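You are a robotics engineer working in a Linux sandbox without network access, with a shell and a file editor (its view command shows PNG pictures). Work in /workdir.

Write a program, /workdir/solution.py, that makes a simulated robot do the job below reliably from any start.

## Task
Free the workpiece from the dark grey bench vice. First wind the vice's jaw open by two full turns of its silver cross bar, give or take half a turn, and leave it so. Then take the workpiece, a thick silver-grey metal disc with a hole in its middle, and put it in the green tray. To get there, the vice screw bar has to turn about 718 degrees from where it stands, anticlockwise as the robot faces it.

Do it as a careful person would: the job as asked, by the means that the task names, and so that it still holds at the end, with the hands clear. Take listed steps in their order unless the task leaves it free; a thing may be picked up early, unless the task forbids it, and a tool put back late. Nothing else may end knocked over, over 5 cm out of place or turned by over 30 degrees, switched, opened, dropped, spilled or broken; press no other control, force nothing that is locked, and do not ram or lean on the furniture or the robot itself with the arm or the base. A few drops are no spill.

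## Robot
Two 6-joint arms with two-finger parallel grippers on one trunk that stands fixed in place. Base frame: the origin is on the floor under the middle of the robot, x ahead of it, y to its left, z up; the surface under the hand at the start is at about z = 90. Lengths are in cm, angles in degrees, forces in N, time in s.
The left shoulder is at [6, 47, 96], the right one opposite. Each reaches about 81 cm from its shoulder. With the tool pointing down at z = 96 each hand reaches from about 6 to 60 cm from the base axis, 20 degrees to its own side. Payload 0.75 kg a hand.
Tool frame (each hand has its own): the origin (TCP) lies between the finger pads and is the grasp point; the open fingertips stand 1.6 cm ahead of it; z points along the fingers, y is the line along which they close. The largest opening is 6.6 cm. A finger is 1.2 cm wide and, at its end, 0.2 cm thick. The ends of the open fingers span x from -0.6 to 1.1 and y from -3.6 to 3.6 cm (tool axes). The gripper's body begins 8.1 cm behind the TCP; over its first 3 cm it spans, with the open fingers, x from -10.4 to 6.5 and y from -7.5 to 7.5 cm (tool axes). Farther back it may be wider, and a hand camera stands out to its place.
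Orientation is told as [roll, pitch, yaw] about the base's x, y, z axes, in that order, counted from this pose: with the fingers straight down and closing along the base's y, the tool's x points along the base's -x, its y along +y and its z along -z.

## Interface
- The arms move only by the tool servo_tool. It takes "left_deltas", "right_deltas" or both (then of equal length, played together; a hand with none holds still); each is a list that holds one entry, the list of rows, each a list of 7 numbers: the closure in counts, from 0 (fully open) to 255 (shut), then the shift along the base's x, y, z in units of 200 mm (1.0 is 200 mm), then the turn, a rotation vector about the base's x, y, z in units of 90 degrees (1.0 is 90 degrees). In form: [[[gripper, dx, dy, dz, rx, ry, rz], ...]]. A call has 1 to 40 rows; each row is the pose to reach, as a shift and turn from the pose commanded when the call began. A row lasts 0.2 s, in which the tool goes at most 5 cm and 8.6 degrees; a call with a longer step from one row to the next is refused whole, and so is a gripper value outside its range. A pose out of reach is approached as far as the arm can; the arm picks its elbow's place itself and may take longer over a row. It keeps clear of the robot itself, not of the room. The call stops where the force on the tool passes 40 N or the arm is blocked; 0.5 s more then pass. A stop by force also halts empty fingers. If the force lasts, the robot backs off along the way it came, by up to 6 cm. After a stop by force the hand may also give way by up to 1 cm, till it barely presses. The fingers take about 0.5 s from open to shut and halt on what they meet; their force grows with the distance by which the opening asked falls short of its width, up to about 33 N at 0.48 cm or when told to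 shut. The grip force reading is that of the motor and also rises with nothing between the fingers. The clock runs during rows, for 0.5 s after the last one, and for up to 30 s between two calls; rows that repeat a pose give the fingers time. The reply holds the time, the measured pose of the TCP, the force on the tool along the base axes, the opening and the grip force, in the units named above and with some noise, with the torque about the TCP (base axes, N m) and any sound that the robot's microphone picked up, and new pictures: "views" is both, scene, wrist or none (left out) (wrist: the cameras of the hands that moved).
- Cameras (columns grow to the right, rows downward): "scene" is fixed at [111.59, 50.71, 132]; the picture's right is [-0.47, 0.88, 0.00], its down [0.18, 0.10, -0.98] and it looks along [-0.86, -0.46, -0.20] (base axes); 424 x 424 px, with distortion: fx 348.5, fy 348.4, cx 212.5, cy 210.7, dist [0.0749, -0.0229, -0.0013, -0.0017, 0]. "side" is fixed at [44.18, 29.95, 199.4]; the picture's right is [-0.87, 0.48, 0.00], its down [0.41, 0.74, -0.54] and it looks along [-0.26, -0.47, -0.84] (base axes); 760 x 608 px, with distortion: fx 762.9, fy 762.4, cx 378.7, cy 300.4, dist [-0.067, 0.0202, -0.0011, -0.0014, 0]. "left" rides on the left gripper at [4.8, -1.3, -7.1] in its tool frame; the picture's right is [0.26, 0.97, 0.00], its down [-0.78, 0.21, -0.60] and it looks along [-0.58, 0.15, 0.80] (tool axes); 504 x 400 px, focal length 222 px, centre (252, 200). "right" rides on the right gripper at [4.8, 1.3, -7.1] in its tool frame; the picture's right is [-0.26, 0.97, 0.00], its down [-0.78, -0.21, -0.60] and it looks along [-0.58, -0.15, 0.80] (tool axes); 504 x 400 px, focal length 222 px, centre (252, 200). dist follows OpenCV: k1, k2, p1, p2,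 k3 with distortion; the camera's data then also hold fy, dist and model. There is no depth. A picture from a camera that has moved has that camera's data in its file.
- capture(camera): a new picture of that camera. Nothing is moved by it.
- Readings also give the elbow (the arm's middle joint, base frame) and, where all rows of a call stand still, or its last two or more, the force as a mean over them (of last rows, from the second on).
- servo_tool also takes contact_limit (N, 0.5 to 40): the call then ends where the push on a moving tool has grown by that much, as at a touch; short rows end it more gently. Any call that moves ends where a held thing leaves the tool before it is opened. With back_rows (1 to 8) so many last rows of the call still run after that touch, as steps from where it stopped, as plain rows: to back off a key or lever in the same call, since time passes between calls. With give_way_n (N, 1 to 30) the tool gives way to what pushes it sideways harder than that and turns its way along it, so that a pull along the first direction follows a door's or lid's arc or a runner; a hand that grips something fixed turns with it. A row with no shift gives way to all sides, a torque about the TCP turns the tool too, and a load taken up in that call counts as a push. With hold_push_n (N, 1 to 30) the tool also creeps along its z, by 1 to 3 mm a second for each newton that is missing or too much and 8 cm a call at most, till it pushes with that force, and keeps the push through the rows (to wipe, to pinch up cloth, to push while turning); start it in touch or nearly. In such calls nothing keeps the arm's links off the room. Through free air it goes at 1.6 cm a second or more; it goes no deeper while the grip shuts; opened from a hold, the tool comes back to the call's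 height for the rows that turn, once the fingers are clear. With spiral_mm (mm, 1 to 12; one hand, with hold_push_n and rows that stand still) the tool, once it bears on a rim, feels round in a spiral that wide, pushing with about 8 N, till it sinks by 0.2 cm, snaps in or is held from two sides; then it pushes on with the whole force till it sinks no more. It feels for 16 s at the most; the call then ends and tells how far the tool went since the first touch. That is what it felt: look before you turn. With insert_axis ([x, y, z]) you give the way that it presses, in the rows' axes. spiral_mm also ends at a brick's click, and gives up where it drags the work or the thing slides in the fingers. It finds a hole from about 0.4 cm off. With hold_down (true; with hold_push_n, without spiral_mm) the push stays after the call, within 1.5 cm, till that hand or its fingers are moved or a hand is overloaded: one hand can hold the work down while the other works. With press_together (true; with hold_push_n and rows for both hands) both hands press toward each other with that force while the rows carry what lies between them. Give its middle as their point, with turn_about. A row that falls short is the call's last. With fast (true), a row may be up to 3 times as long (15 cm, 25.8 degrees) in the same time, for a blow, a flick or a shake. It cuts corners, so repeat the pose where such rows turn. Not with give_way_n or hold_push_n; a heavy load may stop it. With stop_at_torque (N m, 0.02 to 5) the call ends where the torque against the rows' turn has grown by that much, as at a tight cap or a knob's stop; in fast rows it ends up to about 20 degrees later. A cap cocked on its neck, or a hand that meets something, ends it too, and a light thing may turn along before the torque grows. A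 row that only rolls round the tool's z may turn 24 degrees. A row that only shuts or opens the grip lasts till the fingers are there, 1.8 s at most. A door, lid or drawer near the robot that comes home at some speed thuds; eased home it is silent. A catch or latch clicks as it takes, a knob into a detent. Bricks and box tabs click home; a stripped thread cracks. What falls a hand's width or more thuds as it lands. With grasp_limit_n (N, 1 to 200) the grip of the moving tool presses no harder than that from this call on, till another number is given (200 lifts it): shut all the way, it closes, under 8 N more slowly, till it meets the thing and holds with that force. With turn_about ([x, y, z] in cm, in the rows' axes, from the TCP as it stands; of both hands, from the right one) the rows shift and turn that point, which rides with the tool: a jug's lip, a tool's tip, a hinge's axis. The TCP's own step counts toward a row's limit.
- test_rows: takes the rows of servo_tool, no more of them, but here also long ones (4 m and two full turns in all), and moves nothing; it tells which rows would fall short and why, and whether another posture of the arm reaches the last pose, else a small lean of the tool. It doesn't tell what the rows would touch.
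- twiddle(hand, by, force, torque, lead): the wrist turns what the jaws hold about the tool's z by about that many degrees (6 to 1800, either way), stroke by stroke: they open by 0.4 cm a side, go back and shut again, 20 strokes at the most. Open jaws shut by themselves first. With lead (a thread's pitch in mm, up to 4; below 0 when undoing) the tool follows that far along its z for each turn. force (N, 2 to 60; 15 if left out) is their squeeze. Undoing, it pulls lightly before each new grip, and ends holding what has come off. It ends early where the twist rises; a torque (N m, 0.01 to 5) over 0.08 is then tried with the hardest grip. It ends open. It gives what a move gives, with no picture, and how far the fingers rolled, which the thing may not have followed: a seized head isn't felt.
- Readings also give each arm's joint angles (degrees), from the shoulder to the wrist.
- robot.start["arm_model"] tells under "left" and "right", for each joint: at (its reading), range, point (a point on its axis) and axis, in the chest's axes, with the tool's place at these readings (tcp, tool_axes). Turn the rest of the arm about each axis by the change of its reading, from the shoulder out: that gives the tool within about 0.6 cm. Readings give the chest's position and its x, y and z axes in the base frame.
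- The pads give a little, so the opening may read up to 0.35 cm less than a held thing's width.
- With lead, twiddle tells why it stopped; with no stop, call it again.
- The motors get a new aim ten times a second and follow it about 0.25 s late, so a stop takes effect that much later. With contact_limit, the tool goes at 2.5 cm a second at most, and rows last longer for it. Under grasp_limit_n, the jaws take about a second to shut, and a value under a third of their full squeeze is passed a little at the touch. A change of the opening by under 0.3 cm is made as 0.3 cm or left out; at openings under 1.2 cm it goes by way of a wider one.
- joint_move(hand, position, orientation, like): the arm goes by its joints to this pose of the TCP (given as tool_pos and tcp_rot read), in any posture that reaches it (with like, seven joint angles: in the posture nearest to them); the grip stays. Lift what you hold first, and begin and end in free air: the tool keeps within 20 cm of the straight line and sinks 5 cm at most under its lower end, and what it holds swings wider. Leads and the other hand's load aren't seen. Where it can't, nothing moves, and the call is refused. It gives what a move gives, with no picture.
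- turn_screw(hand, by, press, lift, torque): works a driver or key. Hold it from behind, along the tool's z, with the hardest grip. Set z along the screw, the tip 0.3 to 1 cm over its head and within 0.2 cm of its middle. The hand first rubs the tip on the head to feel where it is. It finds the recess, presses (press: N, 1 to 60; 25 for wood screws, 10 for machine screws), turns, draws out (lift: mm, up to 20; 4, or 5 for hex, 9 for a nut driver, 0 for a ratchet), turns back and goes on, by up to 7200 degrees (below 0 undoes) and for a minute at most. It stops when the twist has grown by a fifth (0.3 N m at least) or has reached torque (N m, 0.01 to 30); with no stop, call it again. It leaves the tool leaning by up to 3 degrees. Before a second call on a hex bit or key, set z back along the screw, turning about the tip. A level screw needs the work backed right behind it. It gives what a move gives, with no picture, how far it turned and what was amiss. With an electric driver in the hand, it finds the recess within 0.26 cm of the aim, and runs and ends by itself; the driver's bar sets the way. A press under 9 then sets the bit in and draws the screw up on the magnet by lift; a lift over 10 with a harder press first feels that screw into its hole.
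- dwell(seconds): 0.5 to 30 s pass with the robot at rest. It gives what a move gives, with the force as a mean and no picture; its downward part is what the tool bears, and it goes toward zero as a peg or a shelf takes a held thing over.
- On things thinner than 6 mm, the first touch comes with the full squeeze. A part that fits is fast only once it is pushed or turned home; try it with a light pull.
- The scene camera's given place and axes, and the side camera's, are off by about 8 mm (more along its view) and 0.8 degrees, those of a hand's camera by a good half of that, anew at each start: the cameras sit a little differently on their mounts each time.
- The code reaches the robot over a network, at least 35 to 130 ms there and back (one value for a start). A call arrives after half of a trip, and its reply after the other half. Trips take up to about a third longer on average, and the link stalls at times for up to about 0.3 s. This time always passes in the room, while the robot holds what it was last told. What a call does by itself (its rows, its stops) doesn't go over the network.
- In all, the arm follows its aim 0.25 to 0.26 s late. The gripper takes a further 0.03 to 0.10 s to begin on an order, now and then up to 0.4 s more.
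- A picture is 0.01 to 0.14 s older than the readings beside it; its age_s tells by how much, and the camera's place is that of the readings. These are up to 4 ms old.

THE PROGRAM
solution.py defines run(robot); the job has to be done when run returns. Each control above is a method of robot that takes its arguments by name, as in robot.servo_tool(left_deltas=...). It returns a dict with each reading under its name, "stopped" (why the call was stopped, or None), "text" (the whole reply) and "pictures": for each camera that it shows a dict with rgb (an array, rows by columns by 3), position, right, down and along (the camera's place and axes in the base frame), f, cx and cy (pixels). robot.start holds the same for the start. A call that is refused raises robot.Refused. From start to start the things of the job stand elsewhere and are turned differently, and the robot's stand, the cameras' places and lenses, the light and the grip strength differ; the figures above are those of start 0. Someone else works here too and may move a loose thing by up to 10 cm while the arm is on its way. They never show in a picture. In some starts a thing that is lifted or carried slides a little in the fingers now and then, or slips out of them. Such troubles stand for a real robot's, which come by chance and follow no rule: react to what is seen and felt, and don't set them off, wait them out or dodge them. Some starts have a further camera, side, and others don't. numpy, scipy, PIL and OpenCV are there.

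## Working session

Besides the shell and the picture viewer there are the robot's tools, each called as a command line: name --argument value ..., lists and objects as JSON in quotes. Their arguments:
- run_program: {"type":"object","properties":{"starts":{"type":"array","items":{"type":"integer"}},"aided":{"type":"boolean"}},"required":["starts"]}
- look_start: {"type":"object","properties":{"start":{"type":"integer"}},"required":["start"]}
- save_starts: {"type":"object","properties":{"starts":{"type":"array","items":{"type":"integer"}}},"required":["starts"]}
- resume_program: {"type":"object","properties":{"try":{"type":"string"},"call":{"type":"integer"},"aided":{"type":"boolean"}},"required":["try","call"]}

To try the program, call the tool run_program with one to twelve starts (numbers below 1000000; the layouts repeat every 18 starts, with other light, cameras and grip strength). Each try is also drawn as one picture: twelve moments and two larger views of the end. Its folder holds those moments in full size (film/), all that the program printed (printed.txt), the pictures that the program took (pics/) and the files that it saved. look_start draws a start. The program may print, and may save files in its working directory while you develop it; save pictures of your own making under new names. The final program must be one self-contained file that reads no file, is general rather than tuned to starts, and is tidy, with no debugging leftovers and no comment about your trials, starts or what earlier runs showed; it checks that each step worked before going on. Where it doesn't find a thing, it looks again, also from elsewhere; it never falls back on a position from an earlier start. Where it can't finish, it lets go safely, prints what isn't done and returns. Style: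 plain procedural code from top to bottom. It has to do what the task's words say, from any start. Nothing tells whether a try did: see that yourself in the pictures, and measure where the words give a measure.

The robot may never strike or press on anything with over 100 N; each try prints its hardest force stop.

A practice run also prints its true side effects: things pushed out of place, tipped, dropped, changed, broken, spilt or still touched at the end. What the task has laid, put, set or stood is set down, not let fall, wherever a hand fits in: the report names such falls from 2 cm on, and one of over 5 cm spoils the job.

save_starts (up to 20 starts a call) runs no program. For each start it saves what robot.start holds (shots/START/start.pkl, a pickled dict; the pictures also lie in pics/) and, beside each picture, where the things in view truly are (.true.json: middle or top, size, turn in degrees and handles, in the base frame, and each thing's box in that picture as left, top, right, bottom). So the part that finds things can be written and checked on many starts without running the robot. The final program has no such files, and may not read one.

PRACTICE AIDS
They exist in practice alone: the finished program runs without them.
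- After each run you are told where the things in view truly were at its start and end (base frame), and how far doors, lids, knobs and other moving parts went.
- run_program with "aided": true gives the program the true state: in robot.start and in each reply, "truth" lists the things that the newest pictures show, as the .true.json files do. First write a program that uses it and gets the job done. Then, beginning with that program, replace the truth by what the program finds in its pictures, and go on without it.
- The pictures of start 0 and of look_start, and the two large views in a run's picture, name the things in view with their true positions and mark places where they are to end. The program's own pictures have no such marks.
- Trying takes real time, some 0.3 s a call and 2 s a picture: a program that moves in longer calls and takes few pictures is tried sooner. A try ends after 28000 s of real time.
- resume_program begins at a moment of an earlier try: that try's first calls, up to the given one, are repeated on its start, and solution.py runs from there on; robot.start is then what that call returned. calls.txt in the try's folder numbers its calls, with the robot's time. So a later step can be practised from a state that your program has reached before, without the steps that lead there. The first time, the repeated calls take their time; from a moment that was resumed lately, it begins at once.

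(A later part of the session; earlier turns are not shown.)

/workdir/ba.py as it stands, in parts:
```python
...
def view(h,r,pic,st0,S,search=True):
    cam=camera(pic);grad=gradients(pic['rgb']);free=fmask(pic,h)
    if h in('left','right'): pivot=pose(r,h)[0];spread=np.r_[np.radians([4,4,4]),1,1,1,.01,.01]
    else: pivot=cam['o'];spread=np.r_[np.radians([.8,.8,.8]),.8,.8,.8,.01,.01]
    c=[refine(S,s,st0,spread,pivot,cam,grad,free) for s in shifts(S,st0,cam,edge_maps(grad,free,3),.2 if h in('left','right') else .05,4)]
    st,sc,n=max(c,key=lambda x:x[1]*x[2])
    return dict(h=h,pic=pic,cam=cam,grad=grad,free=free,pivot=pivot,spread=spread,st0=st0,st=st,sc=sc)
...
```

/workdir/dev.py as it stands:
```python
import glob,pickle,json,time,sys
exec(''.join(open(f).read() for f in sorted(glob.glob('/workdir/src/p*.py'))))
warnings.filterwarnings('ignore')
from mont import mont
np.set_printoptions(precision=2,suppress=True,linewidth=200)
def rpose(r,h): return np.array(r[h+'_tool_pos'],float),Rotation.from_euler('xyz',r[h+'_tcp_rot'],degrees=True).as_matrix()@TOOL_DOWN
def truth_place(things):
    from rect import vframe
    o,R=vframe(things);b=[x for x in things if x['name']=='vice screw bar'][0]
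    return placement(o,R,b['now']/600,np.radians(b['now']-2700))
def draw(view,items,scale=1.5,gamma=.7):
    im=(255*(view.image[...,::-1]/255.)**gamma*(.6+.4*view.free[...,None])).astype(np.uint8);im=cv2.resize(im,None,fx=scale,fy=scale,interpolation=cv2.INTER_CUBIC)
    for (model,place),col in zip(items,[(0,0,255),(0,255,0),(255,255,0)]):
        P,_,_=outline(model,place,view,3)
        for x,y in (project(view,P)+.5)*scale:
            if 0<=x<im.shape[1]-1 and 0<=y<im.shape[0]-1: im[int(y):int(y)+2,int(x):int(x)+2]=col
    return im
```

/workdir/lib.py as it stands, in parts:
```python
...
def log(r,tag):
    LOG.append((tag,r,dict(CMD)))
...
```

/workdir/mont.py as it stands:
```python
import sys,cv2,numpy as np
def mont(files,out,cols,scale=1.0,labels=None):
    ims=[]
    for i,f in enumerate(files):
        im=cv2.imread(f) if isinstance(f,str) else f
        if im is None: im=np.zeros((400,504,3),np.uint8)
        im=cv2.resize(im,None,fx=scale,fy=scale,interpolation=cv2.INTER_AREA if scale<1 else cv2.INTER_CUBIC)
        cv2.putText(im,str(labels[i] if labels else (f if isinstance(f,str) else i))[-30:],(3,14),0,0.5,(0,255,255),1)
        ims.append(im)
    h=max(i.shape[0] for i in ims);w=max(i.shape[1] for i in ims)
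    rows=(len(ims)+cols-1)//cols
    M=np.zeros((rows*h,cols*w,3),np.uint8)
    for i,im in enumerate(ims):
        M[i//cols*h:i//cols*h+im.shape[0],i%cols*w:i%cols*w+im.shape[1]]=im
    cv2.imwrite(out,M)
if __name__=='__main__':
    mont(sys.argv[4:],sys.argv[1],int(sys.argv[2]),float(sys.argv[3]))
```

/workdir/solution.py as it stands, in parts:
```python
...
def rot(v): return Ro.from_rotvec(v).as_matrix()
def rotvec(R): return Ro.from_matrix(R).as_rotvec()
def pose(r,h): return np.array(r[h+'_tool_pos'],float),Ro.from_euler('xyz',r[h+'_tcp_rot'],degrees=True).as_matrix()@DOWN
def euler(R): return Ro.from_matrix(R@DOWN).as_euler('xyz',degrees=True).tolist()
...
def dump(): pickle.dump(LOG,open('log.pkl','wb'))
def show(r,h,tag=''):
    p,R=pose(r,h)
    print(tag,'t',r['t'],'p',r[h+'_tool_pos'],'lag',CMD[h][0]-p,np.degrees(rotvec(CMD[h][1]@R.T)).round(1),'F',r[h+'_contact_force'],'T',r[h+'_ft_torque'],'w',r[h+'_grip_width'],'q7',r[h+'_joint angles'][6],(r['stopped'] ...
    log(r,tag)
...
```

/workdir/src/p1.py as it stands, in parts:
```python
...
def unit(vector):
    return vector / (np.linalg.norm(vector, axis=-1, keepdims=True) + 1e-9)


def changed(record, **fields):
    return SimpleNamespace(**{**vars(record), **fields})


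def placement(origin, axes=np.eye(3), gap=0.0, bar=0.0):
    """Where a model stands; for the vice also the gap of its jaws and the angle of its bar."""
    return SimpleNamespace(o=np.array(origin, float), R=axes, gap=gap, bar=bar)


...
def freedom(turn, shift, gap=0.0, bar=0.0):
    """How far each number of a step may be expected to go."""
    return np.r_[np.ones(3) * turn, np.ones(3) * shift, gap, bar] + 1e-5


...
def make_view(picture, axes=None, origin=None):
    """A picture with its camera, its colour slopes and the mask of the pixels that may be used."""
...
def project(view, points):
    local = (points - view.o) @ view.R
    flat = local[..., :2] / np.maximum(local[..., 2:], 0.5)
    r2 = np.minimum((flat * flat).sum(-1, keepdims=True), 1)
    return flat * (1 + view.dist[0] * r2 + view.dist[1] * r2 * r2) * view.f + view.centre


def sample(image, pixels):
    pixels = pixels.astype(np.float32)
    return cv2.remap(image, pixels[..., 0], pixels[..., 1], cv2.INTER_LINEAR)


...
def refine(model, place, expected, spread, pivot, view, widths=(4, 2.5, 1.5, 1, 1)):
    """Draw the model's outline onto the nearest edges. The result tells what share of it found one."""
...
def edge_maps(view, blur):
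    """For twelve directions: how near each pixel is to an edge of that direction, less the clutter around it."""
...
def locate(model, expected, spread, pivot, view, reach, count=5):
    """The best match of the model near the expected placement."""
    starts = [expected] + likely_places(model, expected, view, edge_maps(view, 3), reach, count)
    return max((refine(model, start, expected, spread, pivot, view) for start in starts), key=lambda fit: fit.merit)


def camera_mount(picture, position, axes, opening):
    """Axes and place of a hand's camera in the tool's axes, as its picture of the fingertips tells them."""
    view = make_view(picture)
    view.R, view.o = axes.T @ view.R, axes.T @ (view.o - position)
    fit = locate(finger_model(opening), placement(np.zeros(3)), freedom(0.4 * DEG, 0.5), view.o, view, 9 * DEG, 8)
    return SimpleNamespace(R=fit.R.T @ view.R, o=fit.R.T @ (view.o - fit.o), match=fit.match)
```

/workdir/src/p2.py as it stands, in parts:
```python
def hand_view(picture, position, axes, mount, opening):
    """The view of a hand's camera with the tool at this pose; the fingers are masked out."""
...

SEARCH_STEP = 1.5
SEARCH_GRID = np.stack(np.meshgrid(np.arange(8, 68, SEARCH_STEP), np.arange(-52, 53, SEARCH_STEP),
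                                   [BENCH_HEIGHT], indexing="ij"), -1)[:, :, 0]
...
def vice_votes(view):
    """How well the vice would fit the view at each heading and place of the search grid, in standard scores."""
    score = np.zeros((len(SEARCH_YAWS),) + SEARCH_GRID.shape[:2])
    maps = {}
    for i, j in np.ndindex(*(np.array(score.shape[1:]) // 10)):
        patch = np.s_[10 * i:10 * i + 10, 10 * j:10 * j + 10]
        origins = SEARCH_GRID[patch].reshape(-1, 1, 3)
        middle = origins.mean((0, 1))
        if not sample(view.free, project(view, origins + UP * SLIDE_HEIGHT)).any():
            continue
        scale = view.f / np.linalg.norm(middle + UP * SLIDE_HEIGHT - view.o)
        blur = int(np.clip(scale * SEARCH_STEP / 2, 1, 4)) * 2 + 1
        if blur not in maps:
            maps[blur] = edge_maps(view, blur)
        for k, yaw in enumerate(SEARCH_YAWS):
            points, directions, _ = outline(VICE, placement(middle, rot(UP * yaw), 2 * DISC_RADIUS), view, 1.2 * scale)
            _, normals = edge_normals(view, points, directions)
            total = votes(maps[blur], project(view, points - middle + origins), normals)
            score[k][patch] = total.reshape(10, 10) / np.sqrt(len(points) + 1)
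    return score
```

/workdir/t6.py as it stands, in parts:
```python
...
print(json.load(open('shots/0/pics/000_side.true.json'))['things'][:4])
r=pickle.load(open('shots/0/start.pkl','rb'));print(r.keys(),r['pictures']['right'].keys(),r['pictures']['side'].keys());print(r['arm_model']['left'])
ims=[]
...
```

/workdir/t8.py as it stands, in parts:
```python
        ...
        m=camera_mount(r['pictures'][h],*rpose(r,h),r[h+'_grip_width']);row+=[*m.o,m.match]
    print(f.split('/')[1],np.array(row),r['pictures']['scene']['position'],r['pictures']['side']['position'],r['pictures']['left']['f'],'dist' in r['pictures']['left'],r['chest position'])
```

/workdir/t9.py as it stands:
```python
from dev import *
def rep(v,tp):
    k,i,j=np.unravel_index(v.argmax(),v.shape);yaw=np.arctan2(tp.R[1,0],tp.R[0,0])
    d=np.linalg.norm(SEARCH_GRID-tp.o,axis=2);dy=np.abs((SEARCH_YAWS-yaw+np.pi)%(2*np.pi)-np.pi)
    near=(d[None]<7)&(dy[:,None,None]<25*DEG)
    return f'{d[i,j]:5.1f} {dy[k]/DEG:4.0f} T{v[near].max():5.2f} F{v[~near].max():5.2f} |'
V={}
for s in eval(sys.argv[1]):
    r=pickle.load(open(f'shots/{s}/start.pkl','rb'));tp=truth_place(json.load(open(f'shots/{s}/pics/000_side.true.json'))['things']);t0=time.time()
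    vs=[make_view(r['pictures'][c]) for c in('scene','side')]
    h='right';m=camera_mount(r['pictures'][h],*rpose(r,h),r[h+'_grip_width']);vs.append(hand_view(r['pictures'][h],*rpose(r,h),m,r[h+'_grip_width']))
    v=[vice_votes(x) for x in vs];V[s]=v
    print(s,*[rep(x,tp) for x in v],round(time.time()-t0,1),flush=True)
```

```bash
cd /workdir && cat > t10.py <<'E'
from dev import *
def tints(image):
    l=np.log(cv2.GaussianBlur(image,(0,0),1.5)+8);t=l[...,1:]-l[...,:1]
    return t-np.median(t,(0,1))
import matplotlib; matplotlib.use('Agg'); import matplotlib.pyplot as plt
fig,ax=plt.subplots(1,3,figsize=(15,5))
for s in range(28):
    r=pickle.load(open(f'shots/{s}/start.pkl','rb'));tp=truth_place(json.load(open(f'shots/{s}/pics/000_side.true.json'))['things'])
    for k,c in enumerate(('scene','side','right')):
        v=make_view(r['pictures'][c]);t=tints(v.image)
        rs=np.random.RandomState(0);o=t.reshape(-1,2)[rs.randint(0,t.size//2,300)];ax[k].plot(o[:,0],o[:,1],'k.',ms=1)
        P=tp.o+np.c_[rs.uniform(-9,-3,40),rs.uniform(-2,2,40),rs.uniform(3,7,40)]@tp.R.T
        q=sample(t,project(v,P)[:,None])[:,0];ax[k].plot(q[:,0],q[:,1],'r.',ms=2)
        P=tp.o+(np.c_[rs.uniform(-2,1,20),rs.uniform(-3,3,20),np.zeros(20)]+[-17.5,1,.5])@tp.R.T
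        q=sample(t,project(v,P)[:,None])[:,0];ax[k].plot(q[:,0],q[:,1],'g.',ms=2)
for a in ax: a.grid();a.set_xlim(-.4,1);a.set_ylim(-.5,1.2)
plt.tight_layout();plt.savefig('v/a.png')
E
python3 t10.py
```

```text
Traceback (most recent call last):
  File "/workdir/t10.py", line 5, in <module>
    import matplotlib; matplotlib.use('Agg'); import matplotlib.pyplot as plt
    ^^^^^^^^^^^^^^^^^
ModuleNotFoundError: No module named 'matplotlib'
```

View /workdir/v/a.png

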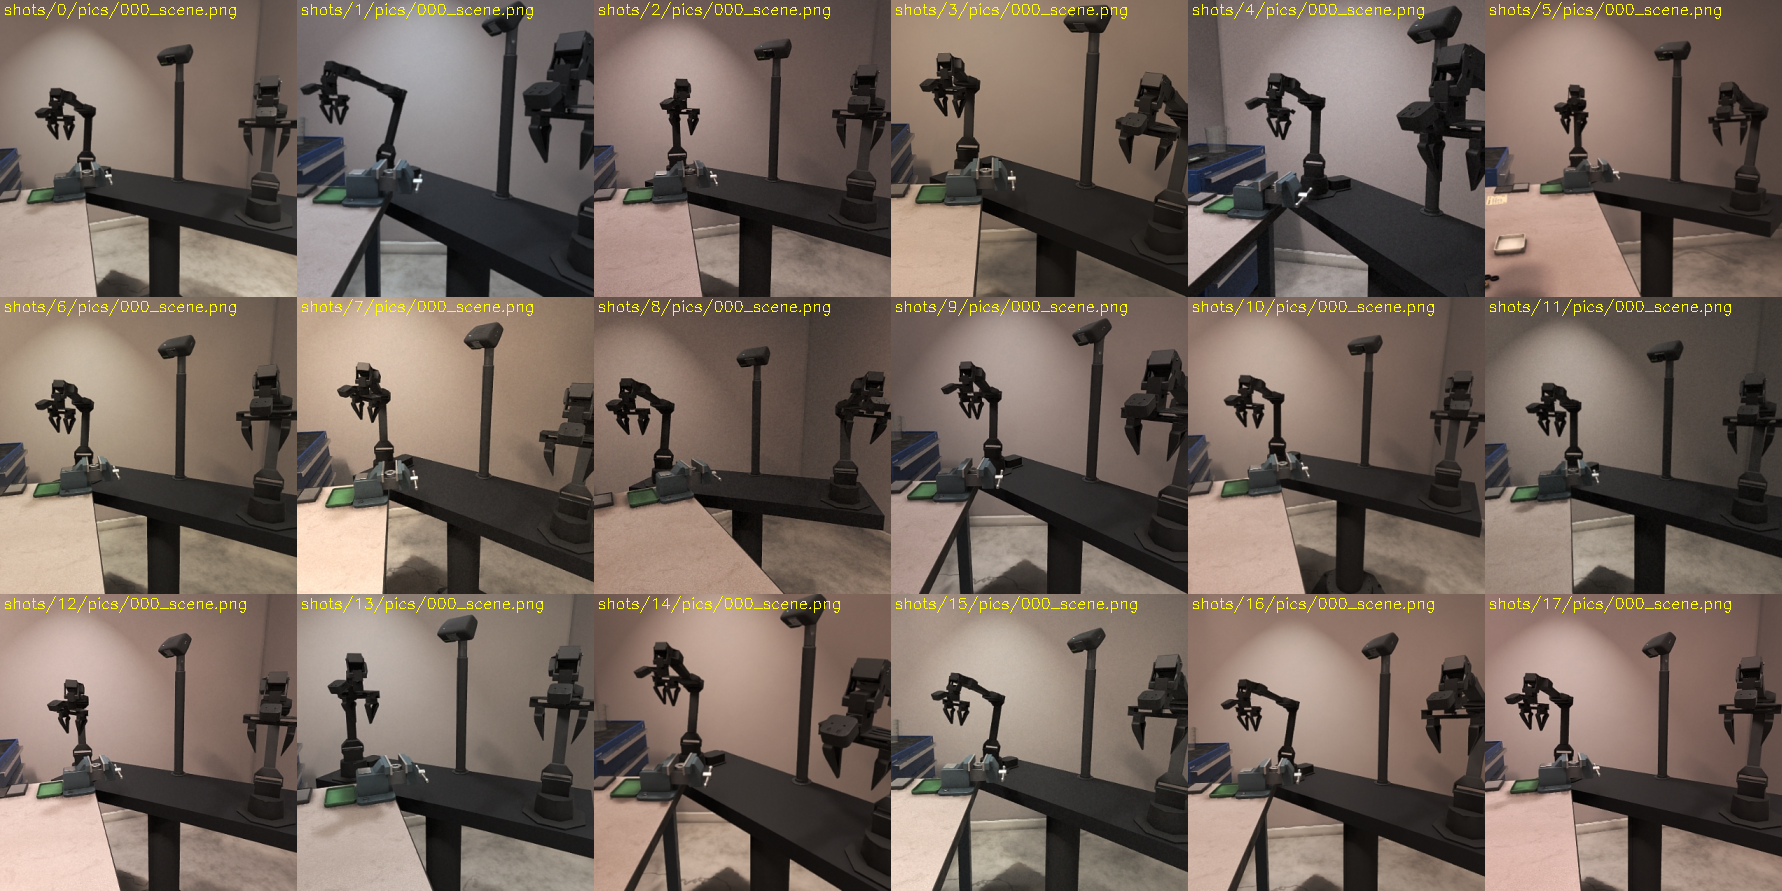

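```bash
cd /workdir && cat > t10.py <<'E'
from dev import *
def tints(image):
    l=np.log(cv2.GaussianBlur(image,(0,0),1.5)+8);t=l[...,1:]-l[...,:1]
    return t-np.median(t,(0,1))
ims=[np.full((510,420,3),255,np.uint8) for k in range(3)]
def pl(k,q,col):
    for a,b in q: cv2.circle(ims[k],(int((a+.4)*300),int((1.2-b)*300)),1 if any(col) else 0,col,-1)
for im in ims:
    im[:,::30]=230;im[::30]=230;im[:,120]=100;im[360]=100
for s in range(28):
    r=pickle.load(open(f'shots/{s}/start.pkl','rb'));tp=truth_place(json.load(open(f'shots/{s}/pics/000_side.true.json'))['things'])
    for k,c in enumerate(('scene','side','right')):
        v=make_view(r['pictures'][c]);t=tints(v.image)
        rs=np.random.RandomState(s);o=t.reshape(-1,2)[rs.randint(0,t.size//2,400)];pl(k,o,(0,0,0))
        P=tp.o+np.c_[rs.uniform(-9,-3,20),rs.uniform(-2,2,20),rs.uniform(3,7,20)]@tp.R.T
        pl(k,sample(t,project(v,P)[:,None])[:,0],(0,0,255))
        P=tp.o+(np.c_[rs.uniform(-2,1,10),rs.uniform(-3,3,10),np.zeros(10)]+[-17.5,1,.5])@tp.R.T
        pl(k,sample(t,project(v,P)[:,None])[:,0],(0,180,0))
mont(ims,'v/a.png',3,1.2)
E
python3 t10.py
```

```text
(no output)
```

View /workdir/v/a.png

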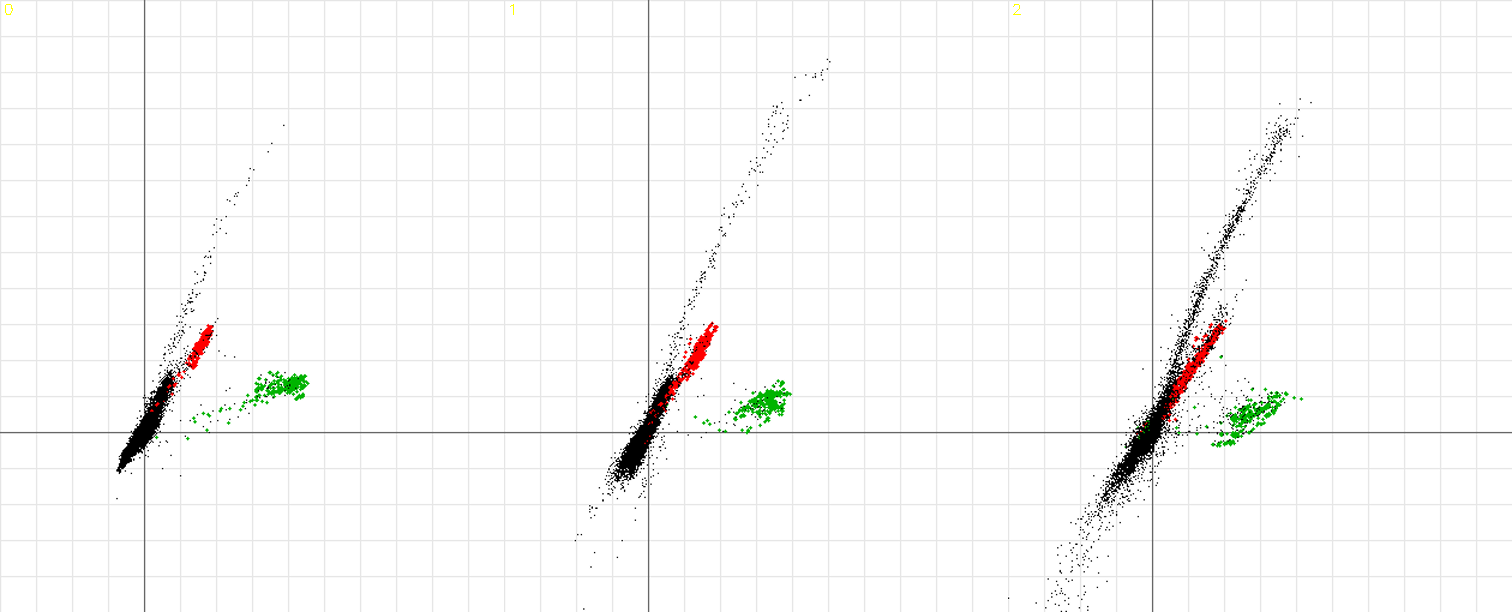

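```bash
cd /workdir && python3 - <<'E'
s=open('src/p2.py').read()
s=s.replace('''SEARCH_STEP = 1.5
''','''def tints(view):
    """Log ratios of green and of blue to red, freed of the picture's colour cast."""
    levels = np.log(cv2.GaussianBlur(view.image, (0, 0), 1.5) + 8)
    ratios = levels[..., 1:] - levels[..., :1]
    return (ratios - np.median(ratios, (0, 1))).transpose(2, 0, 1)


def vice_paint(view):
    green, blue = tints(view)
    return np.exp(-0.5 * (((blue - 0.24) / 0.06) ** 2 + ((green - 0.62 * blue) / 0.03) ** 2)) * view.free


def tray_paint(view):
    green, blue = tints(view)
    return np.clip((green - 0.6 * np.maximum(blue, 0) - 0.08) / 0.08, 0, 1) * view.free


SEARCH_STEP = 1.5
''')
s=s.replace('''    maps = {}
''','''    paint = np.pad(cv2.GaussianBlur(vice_paint(view), (0, 0), 3), 1)
    maps = {}
''').replace("edge_maps(view, blur)","edge_maps(view, blur) + 0.6 * paint")
s=s.replace('''        if not sample(view.free, project(view, origins + UP * SLIDE_HEIGHT)).any():
''','''        if sample(paint, project(view, origins + UP * SLIDE_HEIGHT)).max() < 0.2:
''')
open('src/p2.py','w').write(s)
E
OMP_NUM_THREADS=1 python3 t9.py "range(0,14)" >v/o1 & OMP_NUM_THREADS=1 python3 t9.py "range(14,28)" >v/o2; wait; cat v/o1 v/o2
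```

```text
0   7.3    5 T 8.27 F 8.39 |   1.0    5 T 9.74 F 6.75 |   1.0    5 T 7.09 F 6.43 | 5.3
1   6.5    5 T10.27 F 9.93 |   0.2    5 T10.23 F 7.30 |  32.6   95 T 0.00 F 4.54 | 5.5
2   1.0    5 T 8.67 F 7.16 |   1.7    5 T 8.99 F 6.36 |   1.4    5 T 7.87 F 5.94 | 5.0
3   4.6    5 T 9.57 F 9.17 |   0.2    5 T 9.48 F 7.85 |   3.2    5 T 7.80 F 6.24 | 5.7
4   5.4    5 T 8.33 F 7.76 |   0.8    5 T10.60 F 7.37 |   2.2    5 T 7.77 F 5.13 | 4.4
5   2.9    5 T 8.34 F 7.91 |   0.5    5 T11.76 F 8.74 |   1.0    5 T 5.25 F 5.20 | 5.1
6   1.5    5 T 8.96 F 7.82 |   0.3    5 T11.95 F 9.32 |   4.7   95 T 6.24 F 6.57 | 6.4
7   6.5    5 T 8.63 F 7.80 |   1.2    5 T12.44 F 8.56 |   2.3    5 T 8.43 F 5.83 | 4.5
8   4.5    5 T 8.88 F 8.28 |   1.0    5 T11.11 F 8.48 |   1.3    5 T 7.33 F 7.28 | 5.8
9   1.6    5 T 9.35 F 6.55 |   1.6    5 T10.22 F 7.43 |   0.8    5 T 8.80 F 5.96 | 5.2
10   3.2    5 T 9.52 F 8.02 |   0.8    5 T13.76 F 9.50 |   3.9   95 T 5.43 F 6.92 | 6.6
11   4.4    5 T 8.33 F 7.60 |   1.3    5 T10.69 F 8.56 |   0.5    5 T 6.19 F 5.25 | 4.3
12   4.5    5 T 7.83 F 6.99 |   0.3    5 T12.09 F 8.61 |   1.2    5 T 6.90 F 6.12 | 4.8
13   1.8    5 T 9.24 F 7.84 |   0.9    5 T 9.74 F 7.61 |  13.4  175 T 6.40 F 6.91 | 3.9
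14   3.8    5 T 9.92 F 8.03 |   1.3    5 T10.52 F 8.39 |   1.3    5 T 7.34 F 5.63 | 5.0
15   0.8    5 T 9.76 F 7.74 |   0.7    5 T 9.97 F 7.43 |  16.1   95 T 3.71 F 5.06 | 4.5
16   5.5    5 T 8.82 F 7.94 |   0.5    5 T10.55 F 9.06 |  10.9   85 T 3.75 F 4.86 | 4.7
17   1.8    5 T 9.07 F 8.06 |   0.3    5 T11.62 F 9.49 |   9.1  105 T 4.51 F 5.42 | 4.0
18   4.5    5 T 9.68 F 9.20 |   1.3    5 T11.65 F 8.71 |   1.0    5 T 7.95 F 6.20 | 6.8
19   1.7    5 T 9.27 F 7.21 |   0.2    5 T12.04 F 8.72 |   1.5    5 T 6.60 F 6.28 | 4.7
20   1.0    5 T 8.23 F 6.17 |   1.7    5 T 9.03 F 6.20 |   1.4    5 T 6.42 F 4.50 | 4.6
21   3.2    5 T 9.37 F 8.43 |   1.3    5 T 9.40 F 7.11 |  10.8   95 T 4.44 F 6.34 | 5.5
22   0.7    5 T 9.53 F 7.34 |   1.6    5 T13.04 F 9.03 |   8.5   95 T 6.43 F 7.11 | 6.2
23   0.5    5 T 8.79 F 7.24 |   0.5    5 T10.78 F 8.27 |   1.0    5 T 6.33 F 5.43 | 6.3
24   4.4    5 T10.01 F 8.62 |   0.3    5 T10.11 F 7.90 |  11.9  175 T 5.07 F 6.70 | 5.6
25   3.3    5 T 9.32 F 7.68 |   1.0    5 T11.87 F 8.72 |   4.6  175 T 6.50 F 6.51 | 7.3
26   2.5    5 T 9.85 F 8.38 |   1.2    5 T 9.40 F 6.87 |   1.2    5 T 7.36 F 5.74 | 5.7
27   1.6    5 T 8.94 F 6.54 |   0.8    5 T10.53 F 8.04 |   0.8    5 T 8.50 F 6.11 | 4.5
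```

```bash
cd /workdir && cat > src/p3.py <<'E'


# ---------------------------------------------------------------- moving the arms

def make_arm(robot, side):
    """An arm's state. turn and shift correct its readings; mount is its camera's pose on the tool."""
    start = robot.start
    shoulder = np.array(start["chest position"]) + start["arm_model"][side]["point"][1] @ np.array(start["chest axes"])
    arm = SimpleNamespace(robot=robot, side=side, reply=start, shoulder=shoulder, closure=0,
                          turn=np.eye(3), shift=np.zeros(3))
    arm.mount = camera_mount(start["pictures"][side], *tool_pose(arm), reading(arm, "grip_width"))
    return arm


def reading(arm, name):
    return np.array(arm.reply[f"{arm.side}_{name}"], float)


def tool_pose(arm):
    axes = Rotation.from_euler("xyz", reading(arm, "tcp_rot"), degrees=True).as_matrix() @ TOOL_DOWN
    return reading(arm, "tool_pos") + arm.shift, arm.turn @ axes


def servo(arm, shift=np.zeros(3), turn=np.zeros(3), rest=0, **options):
    """Shift and turn the commanded pose, then rest for some rows. False if the robot stopped short."""
    count = int(np.clip(np.ceil(max(np.linalg.norm(shift) / 2.5, np.linalg.norm(turn) / (7 * DEG))), 1, 40 - rest))
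    shares = np.r_[np.arange(1, count + 1) / count, np.ones(rest)]
    rows = [[arm.closure] + (share * np.r_[shift / 20, turn / (90 * DEG)]).tolist() for share in shares]
    arm.reply = arm.robot.servo_tool(**{f"{arm.side}_deltas": [rows]}, **options)
    return not arm.reply["stopped"]


def move(arm, position, axes, stride=60.0, tolerance=0.8):
    """Steer the tool along a straight line, making up for the joints' give after each stride."""
    start = tool_pose(arm)[0]
    count = int(np.linalg.norm(position - start) / stride) + 1
    for share in np.r_[np.arange(1, count + 1) / count, 1, 1]:
        at, facing = tool_pose(arm)
        turn = arm.turn.T @ rotvec(axes @ facing.T)
        if np.linalg.norm(position - at) < tolerance and np.linalg.norm(turn) < 3 * DEG:
            break
        if not servo(arm, start + share * (position - start) - at, turn):
            return False
    return True


def swing(arm, position, axes, wrist_pitch):
    """Go to a pose in free air by the joints, with the wrist bent to the given side."""
    reach = position - arm.shoulder
    with warnings.catch_warnings():
        warnings.simplefilter("ignore")
        angles = Rotation.from_matrix(arm.turn.T @ axes @ TOOL_DOWN).as_euler("xyz", degrees=True)
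    like = [-float(np.arctan2(reach[1], reach[0]) / DEG), 10, 0, 100, 0, wrist_pitch, 0]
    arm.reply = arm.robot.joint_move(hand=arm.side, position=(position - arm.shift).tolist(),
                                     orientation=angles.tolist(), like=like)


def rest_position(arm):
    return arm.shoulder + (24, 0, 21)


def grip(arm, closure):
    arm.closure = closure
    servo(arm, rest=3)


# ---------------------------------------------------------------- looking at the vice

def take_view(arm):
    picture = arm.robot.capture(camera=arm.side)["pictures"][arm.side]
    position, axes = tool_pose(arm)
    opening = reading(arm, "grip_width")
    if arm.mount.match < 0.85 and arm.closure == 0:
        fresh = camera_mount(picture, position - arm.shift, arm.turn.T @ axes, opening)
        arm.mount = max(arm.mount, fresh, key=lambda mount: mount.match)
    return hand_view(picture, position, axes, arm.mount, opening)


def match_vice(arm, vice, view, doubt, gap_doubt, bar_range):
    """Where the view shows the vice. Its bar may stand at any angle of bar_range."""
    pivot = tool_pose(arm)[0]
    spread = freedom(doubt * 2 * DEG, doubt * 0.6, gap_doubt, 10 * DEG)
    fit = locate(VICE, vice, spread, pivot, view, doubt * 5 * DEG)
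    for bar in np.arange(*bar_range, 10 * DEG):
        if abs(bar - fit.bar) > 12 * DEG:
            other = refine(VICE, changed(fit, bar=bar), changed(vice, bar=bar), spread, pivot, view, (4, 2, 1))
            if other.merit > fit.merit + 3 and other.bar_match > fit.bar_match:
                fit = refine(VICE, other, changed(vice, bar=other.bar), spread, pivot, view)
    return fit


def align(arm, vice, fit, view):
    """Correct the arm's readings, and the view's camera, so that the vice is seen where it stands."""
    turn = vice.R @ fit.R.T
    position = tool_pose(arm)[0]
    arm.shift = arm.shift + vice.o + turn @ (position - fit.o) - position
    arm.turn = turn @ arm.turn
    view.R, view.o = turn @ view.R, vice.o + turn @ (view.o - fit.o)
    vice.gap, vice.bar = fit.gap, fit.bar


def look(arm, vice, doubt=1.0, gap_doubt=0.0, bar_range=(0, 0)):
    """Take a picture and align the arm by it. Gives the view, or None if it doesn't show the vice clearly."""
    view = take_view(arm)
    for widened in (doubt, doubt + 1.5):
        fit = match_vice(arm, vice, view, widened, gap_doubt, bar_range)
        if fit.match > 0.4:
            align(arm, vice, fit, view)
            return view
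    return None


def over_vice(vice, x, y, z, lean=0.0):
    """A pose with the fingers down and closing along the jaws; lean tips the hand away from the bar."""
    return vice.o + vice.R @ (x, y, z), vice.R @ rot([0, -lean, 0]) @ np.diag([1.0, -1, -1])


def overview_pose(vice):
    return over_vice(vice, 8, 0, 24)


def find_vice(robot, arms):
    """Search the fixed cameras' pictures, then make sure from above with the nearer hand."""
    def spread_out(score):
        return ndimage.maximum_filter(score, (1, 5, 5)) + 0.2 * score

    def best_guess():
        k, i, j = np.unravel_index(score.argmax(), score.shape)
        return placement(SEARCH_GRID[i, j], rot(UP * SEARCH_YAWS[k]), 2 * DISC_RADIUS)

    score = sum(spread_out(vice_votes(make_view(picture)))
                for name, picture in robot.start["pictures"].items() if name not in ("left", "right"))
    for _ in range(6):
        visited = best_guess()
        arm = min(arms, key=lambda a: np.linalg.norm(a.shoulder - visited.o))
        move(arm, *overview_pose(visited), tolerance=2)
        view = take_view(arm)
        score = score + spread_out(vice_votes(view))
        fit = match_vice(arm, best_guess(), view, 2.5, 0.3, (-90 * DEG, 90 * DEG))
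        if fit.match > 0.45:
            position = tool_pose(arm)[0]
            level = rot(UP * np.arctan2(fit.R[1, 0], fit.R[0, 0]))
            vice = placement(position + level @ fit.R.T @ (fit.o - position), level)
            align(arm, vice, fit, view)
            if measure_gap(arm, vice, (vice.bar - 90 * DEG, vice.bar + 90 * DEG)):
                return vice, arm
        move(arm, rest_position(arm), TOOL_DOWN, tolerance=2)
        arm.turn, arm.shift = np.eye(3), np.zeros(3)
        score[:, np.linalg.norm(SEARCH_GRID - visited.o, axis=2) < 8] -= 4
    raise RuntimeError("the vice was not found")


def measure_gap(arm, vice, bar_range=(0, 0)):
    """Set the vice's gap from two views from above. False if they don't show the vice."""
    gaps = []
    for pose in (overview_pose(vice), over_vice(vice, 4, 0, 21)):
        move(arm, *pose)
        if look(arm, vice, 1.5, 0.5, bar_range):
            gaps.append(vice.gap)
    if gaps:
        vice.gap = np.mean(gaps)
    return bool(gaps)
E
cat > src/p4.py <<'E'


# ---------------------------------------------------------------- winding

FINGER_MIDDLE = 0.17            # of the fingertips, along the tool's x
FINGER_REACH = 1.6              # from the TCP to the fingertips
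STAND_OFF, THRESHOLD, ENGAGED = 5.5, 3.6, 0.5    # of the TCP from the bar
ROLL_LIMIT = 125 * DEG          # beyond it the hand's camera would swing under the hand
ENTRY_ANGLE, TOUCH_ANGLE = 63 * DEG, 18 * DEG    # from the fingers' line to the bar


def fork_pose(vice, back, roll, rise=0.0, dip=0.0):
    """A pose facing the hub, with the open fingers to both sides of the screw's axis."""
    axes = vice.R @ rot([0, -dip, 0]) @ rot([roll, 0, 0]) @ np.array([[0, 0, -1], [0, -1, 0], [-1.0, 0, 0]])
    centre = vice.o + vice.R @ (vice.gap + BAR_FROM_JAW + back, 0, SCREW_HEIGHT + rise)
    return centre - FINGER_MIDDLE * axes[:, 0], axes


def fork_roll(arm, vice):
    down = vice.R.T @ tool_pose(arm)[1][:, 0]
    return np.arctan2(down[1], -down[2])


def watch_bar(arm, vice, expected=None, doubt=1.0):
    """Align the arm and follow the bar, which should by now have come to the expected angle."""
    before = vice.bar
    vice.bar = before if expected is None else expected
    vice.gap += SCREW_LEAD * (vice.bar - before)
    assumed = vice.bar
    view = look(arm, vice, doubt, 0.0, (min(before, assumed) - 30 * DEG, max(before, assumed) + 31 * DEG))
    vice.gap += SCREW_LEAD * (vice.bar - assumed)
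    return view is not None


def settle(arm, vice, back, roll):
    """Bring the fork to a place on the screw's axis, till a picture shows it there."""
    for _ in range(4):
        if not move(arm, *fork_pose(vice, back, roll), stride=1.2, tolerance=0.25):
            return False
        seen = watch_bar(arm, vice)
        miss = vice.R.T @ (tool_pose(arm)[0] - fork_pose(vice, back, roll)[0])
        if seen and abs(miss[0]) < 0.4 and np.hypot(miss[1], miss[2]) < 0.6:
            return True
    return False


def stroke(arm, vice, wanted):
    """Put the open fingers astride the hub, roll the bar on by up to half a turn toward wanted, and draw back."""
    sense = np.sign(wanted - vice.bar)
    entry = (sense * vice.bar - ENTRY_ANGLE + ROLL_LIMIT) % np.pi - ROLL_LIMIT
    half_turns = sense * vice.bar - ENTRY_ANGLE - entry
    end = min(ROLL_LIMIT, sense * wanted - half_turns - TOUCH_ANGLE)
    start = fork_roll(arm, vice)
    for roll in np.linspace(start, sense * entry, int(abs(sense * entry - start) / (130 * DEG)) + 2)[1:]:
        move(arm, *fork_pose(vice, STAND_OFF, roll))
        watch_bar(arm, vice, doubt=1.5)
    if settle(arm, vice, THRESHOLD, sense * entry) and settle(arm, vice, ENGAGED, sense * entry):
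        for roll in np.linspace(entry, end, int((end - entry) / (60 * DEG)) + 2)[1:]:
            went = move(arm, *fork_pose(vice, ENGAGED, sense * roll), tolerance=0.5)
            pushed_to = half_turns + sense * fork_roll(arm, vice) + TOUCH_ANGLE
            watch_bar(arm, vice, sense * max(sense * vice.bar, pushed_to))
            if not went or pushed_to - sense * vice.bar > 25 * DEG:
                break
        servo(arm, turn=arm.turn.T @ tool_pose(arm)[1][:, 2] * sense * 30 * DEG)
    move(arm, *fork_pose(vice, STAND_OFF, fork_roll(arm, vice), rise=0.5), stride=1.2)


def wind(arm, vice, wanted):
    """Turn the bar to the wanted angle, then take the arm away."""
    high, low = fork_pose(vice, 11, 0, rise=14, dip=50 * DEG), fork_pose(vice, 9, 0, rise=5, dip=25 * DEG)
    swing(arm, *high, wrist_pitch=-60)
    seen = watch_bar(arm, vice, doubt=2.5)
    move(arm, *low)
    if watch_bar(arm, vice, doubt=1.5 if seen else 2.5):
        for _ in range(10):
            if abs(wanted - vice.bar) < 20 * DEG:
                break
            stroke(arm, vice, wanted)
            watch_bar(arm, vice)
        move(arm, *fork_pose(vice, STAND_OFF + 2, 0, rise=2), tolerance=1.5)
    move(arm, *high, tolerance=2)
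    swing(arm, rest_position(arm), TOOL_DOWN, wrist_pitch=100)
E
cat > src/p9.py <<'E'


def run(robot):
    arms = [make_arm(robot, side) for side in ("left", "right")]
    vice, picker = find_vice(robot, arms)
    first_gap, wanted = vice.gap, vice.bar + WANTED_TURN
    winder = max(arms, key=lambda arm: unit(arm.shoulder - vice.o) @ vice.R[:, 0])
    move(picker, rest_position(picker), TOOL_DOWN, tolerance=2)
    wind(winder, vice, wanted)
    measure_gap(picker, vice)
    print('gap', first_gap, vice.gap, (vice.bar-wanted)/DEG)
    for z in (16,14):
        move(picker, *over_vice(vice, 3.4,0.5,z,9*DEG),tolerance=.3,stride=2)
        look(picker,vice,1,.1)
    move(picker, *over_vice(vice, 3.4,0.5,16,9*DEG))
    move(picker, *over_vice(vice, -17.6,1,16,9*DEG))
    look(picker,vice,1,.1)
E
cat > wrap.py <<'E'


import pickle as _pk, traceback as _tb
_LOG = []
_run = run
class _R:
    def __init__(s, r):
        s._r = r; s.start = r.start; s.Refused = r.Refused
        if NOSIDE and 'side' in s.start['pictures']:
            s.start = dict(s.start, pictures={k: v for k, v in s.start['pictures'].items() if k != 'side'})
        _LOG.append(('start', {}, r.start))
    def __getattr__(s, n):
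        def f(**kw):
            r = getattr(s._r, n)(**kw); _LOG.append((n, kw, r))
            if r.get('stopped'): print('STOP', len(_LOG) - 1, str(r['stopped'])[:100])
            return r
        return f
_mv = match_vice
def match_vice(arm, vice, view, *a):
    fit = _mv(arm, vice, view, *a)
    _LOG.append(('fit', dict(side=arm.side, prior=vars(vice).copy(), fit=vars(fit).copy(), args=a, pose=tool_pose(arm), mount=vars(arm.mount), turn=arm.turn, shift=arm.shift), {}))
    return fit
def run(robot):
    try: _run(_R(robot))
    except Exception: print(_tb.format_exc()[-800:])
    _pk.dump(_LOG, open('log.pkl', 'wb'))
E
cat > mk.sh <<'E'
#!/bin/bash
cd /workdir
cat src/p*.py > solution.py
if [ "$1" != final ]; then echo "NOSIDE=${1:-False}" >> solution.py; cat wrap.py >> solution.py; fi
python3 -m py_compile solution.py && wc -l solution.py
E
chmod +x mk.sh; ./mk.sh True
```

```text
683 solution.py
```

run_program --starts '[4]' --aided true

```text
start 4: the program ran to its end; ended at 308 s after 325 calls; force stops 0; side effects: none; picture: runs/007_start4/film.png
truly, at the start (base frame, cm): vice screw bar middle [29.7, -11.3, 95.8], turned to 2701.7 degrees (shut 0.0, open 4680.0); seal carrier middle [36.2, -18.5, 99.3], turned -135.0 degrees; green weighing tray middle [49.5, -32.5, 90.8], turned -135.0 degrees; vice jaw middle [35.3, -16.9, 97.3], slid to 4.5 (shut 0.0, open 8.0); ink pad middle [58.3, -47.7, 90.8], turned -135.0 degrees
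truly, at the end (base frame, cm): vice screw bar middle [29.6, -11.2, 95.8], turned to 2755.3 degrees (shut 0.0, open 4680.0); seal carrier middle [36.1, -18.4, 99.2], turned -135.0 degrees; green weighing tray middle [49.5, -32.5, 90.8], turned -135.0 degrees; ink pad middle [58.3, -47.7, 90.8], turned -135.0 degrees; vice jaw middle [35.2, -16.8, 97.3], slid to 4.59 (shut 0.0, open 8.0); job card middle [72.1, -41.0, 90.0], turned -131.0 degrees; rubber stamp middle [68.6, -58.7, 93.9], turned -125.0 degrees
truly, parts that move: vice screw bar turns from 0 (shut) to 4680 (open) degrees: 2701.7 at the start, 2701.7 to 2755.3 on the way, 2755.3 at the end; vice jaw slides from 0 (shut) to 80 (open) mm: 45 at the start, 45 to 45.9 on the way, 45.9 at the end
gap 4.520590525496722 4.600549073809972 -665.3567025450246
```

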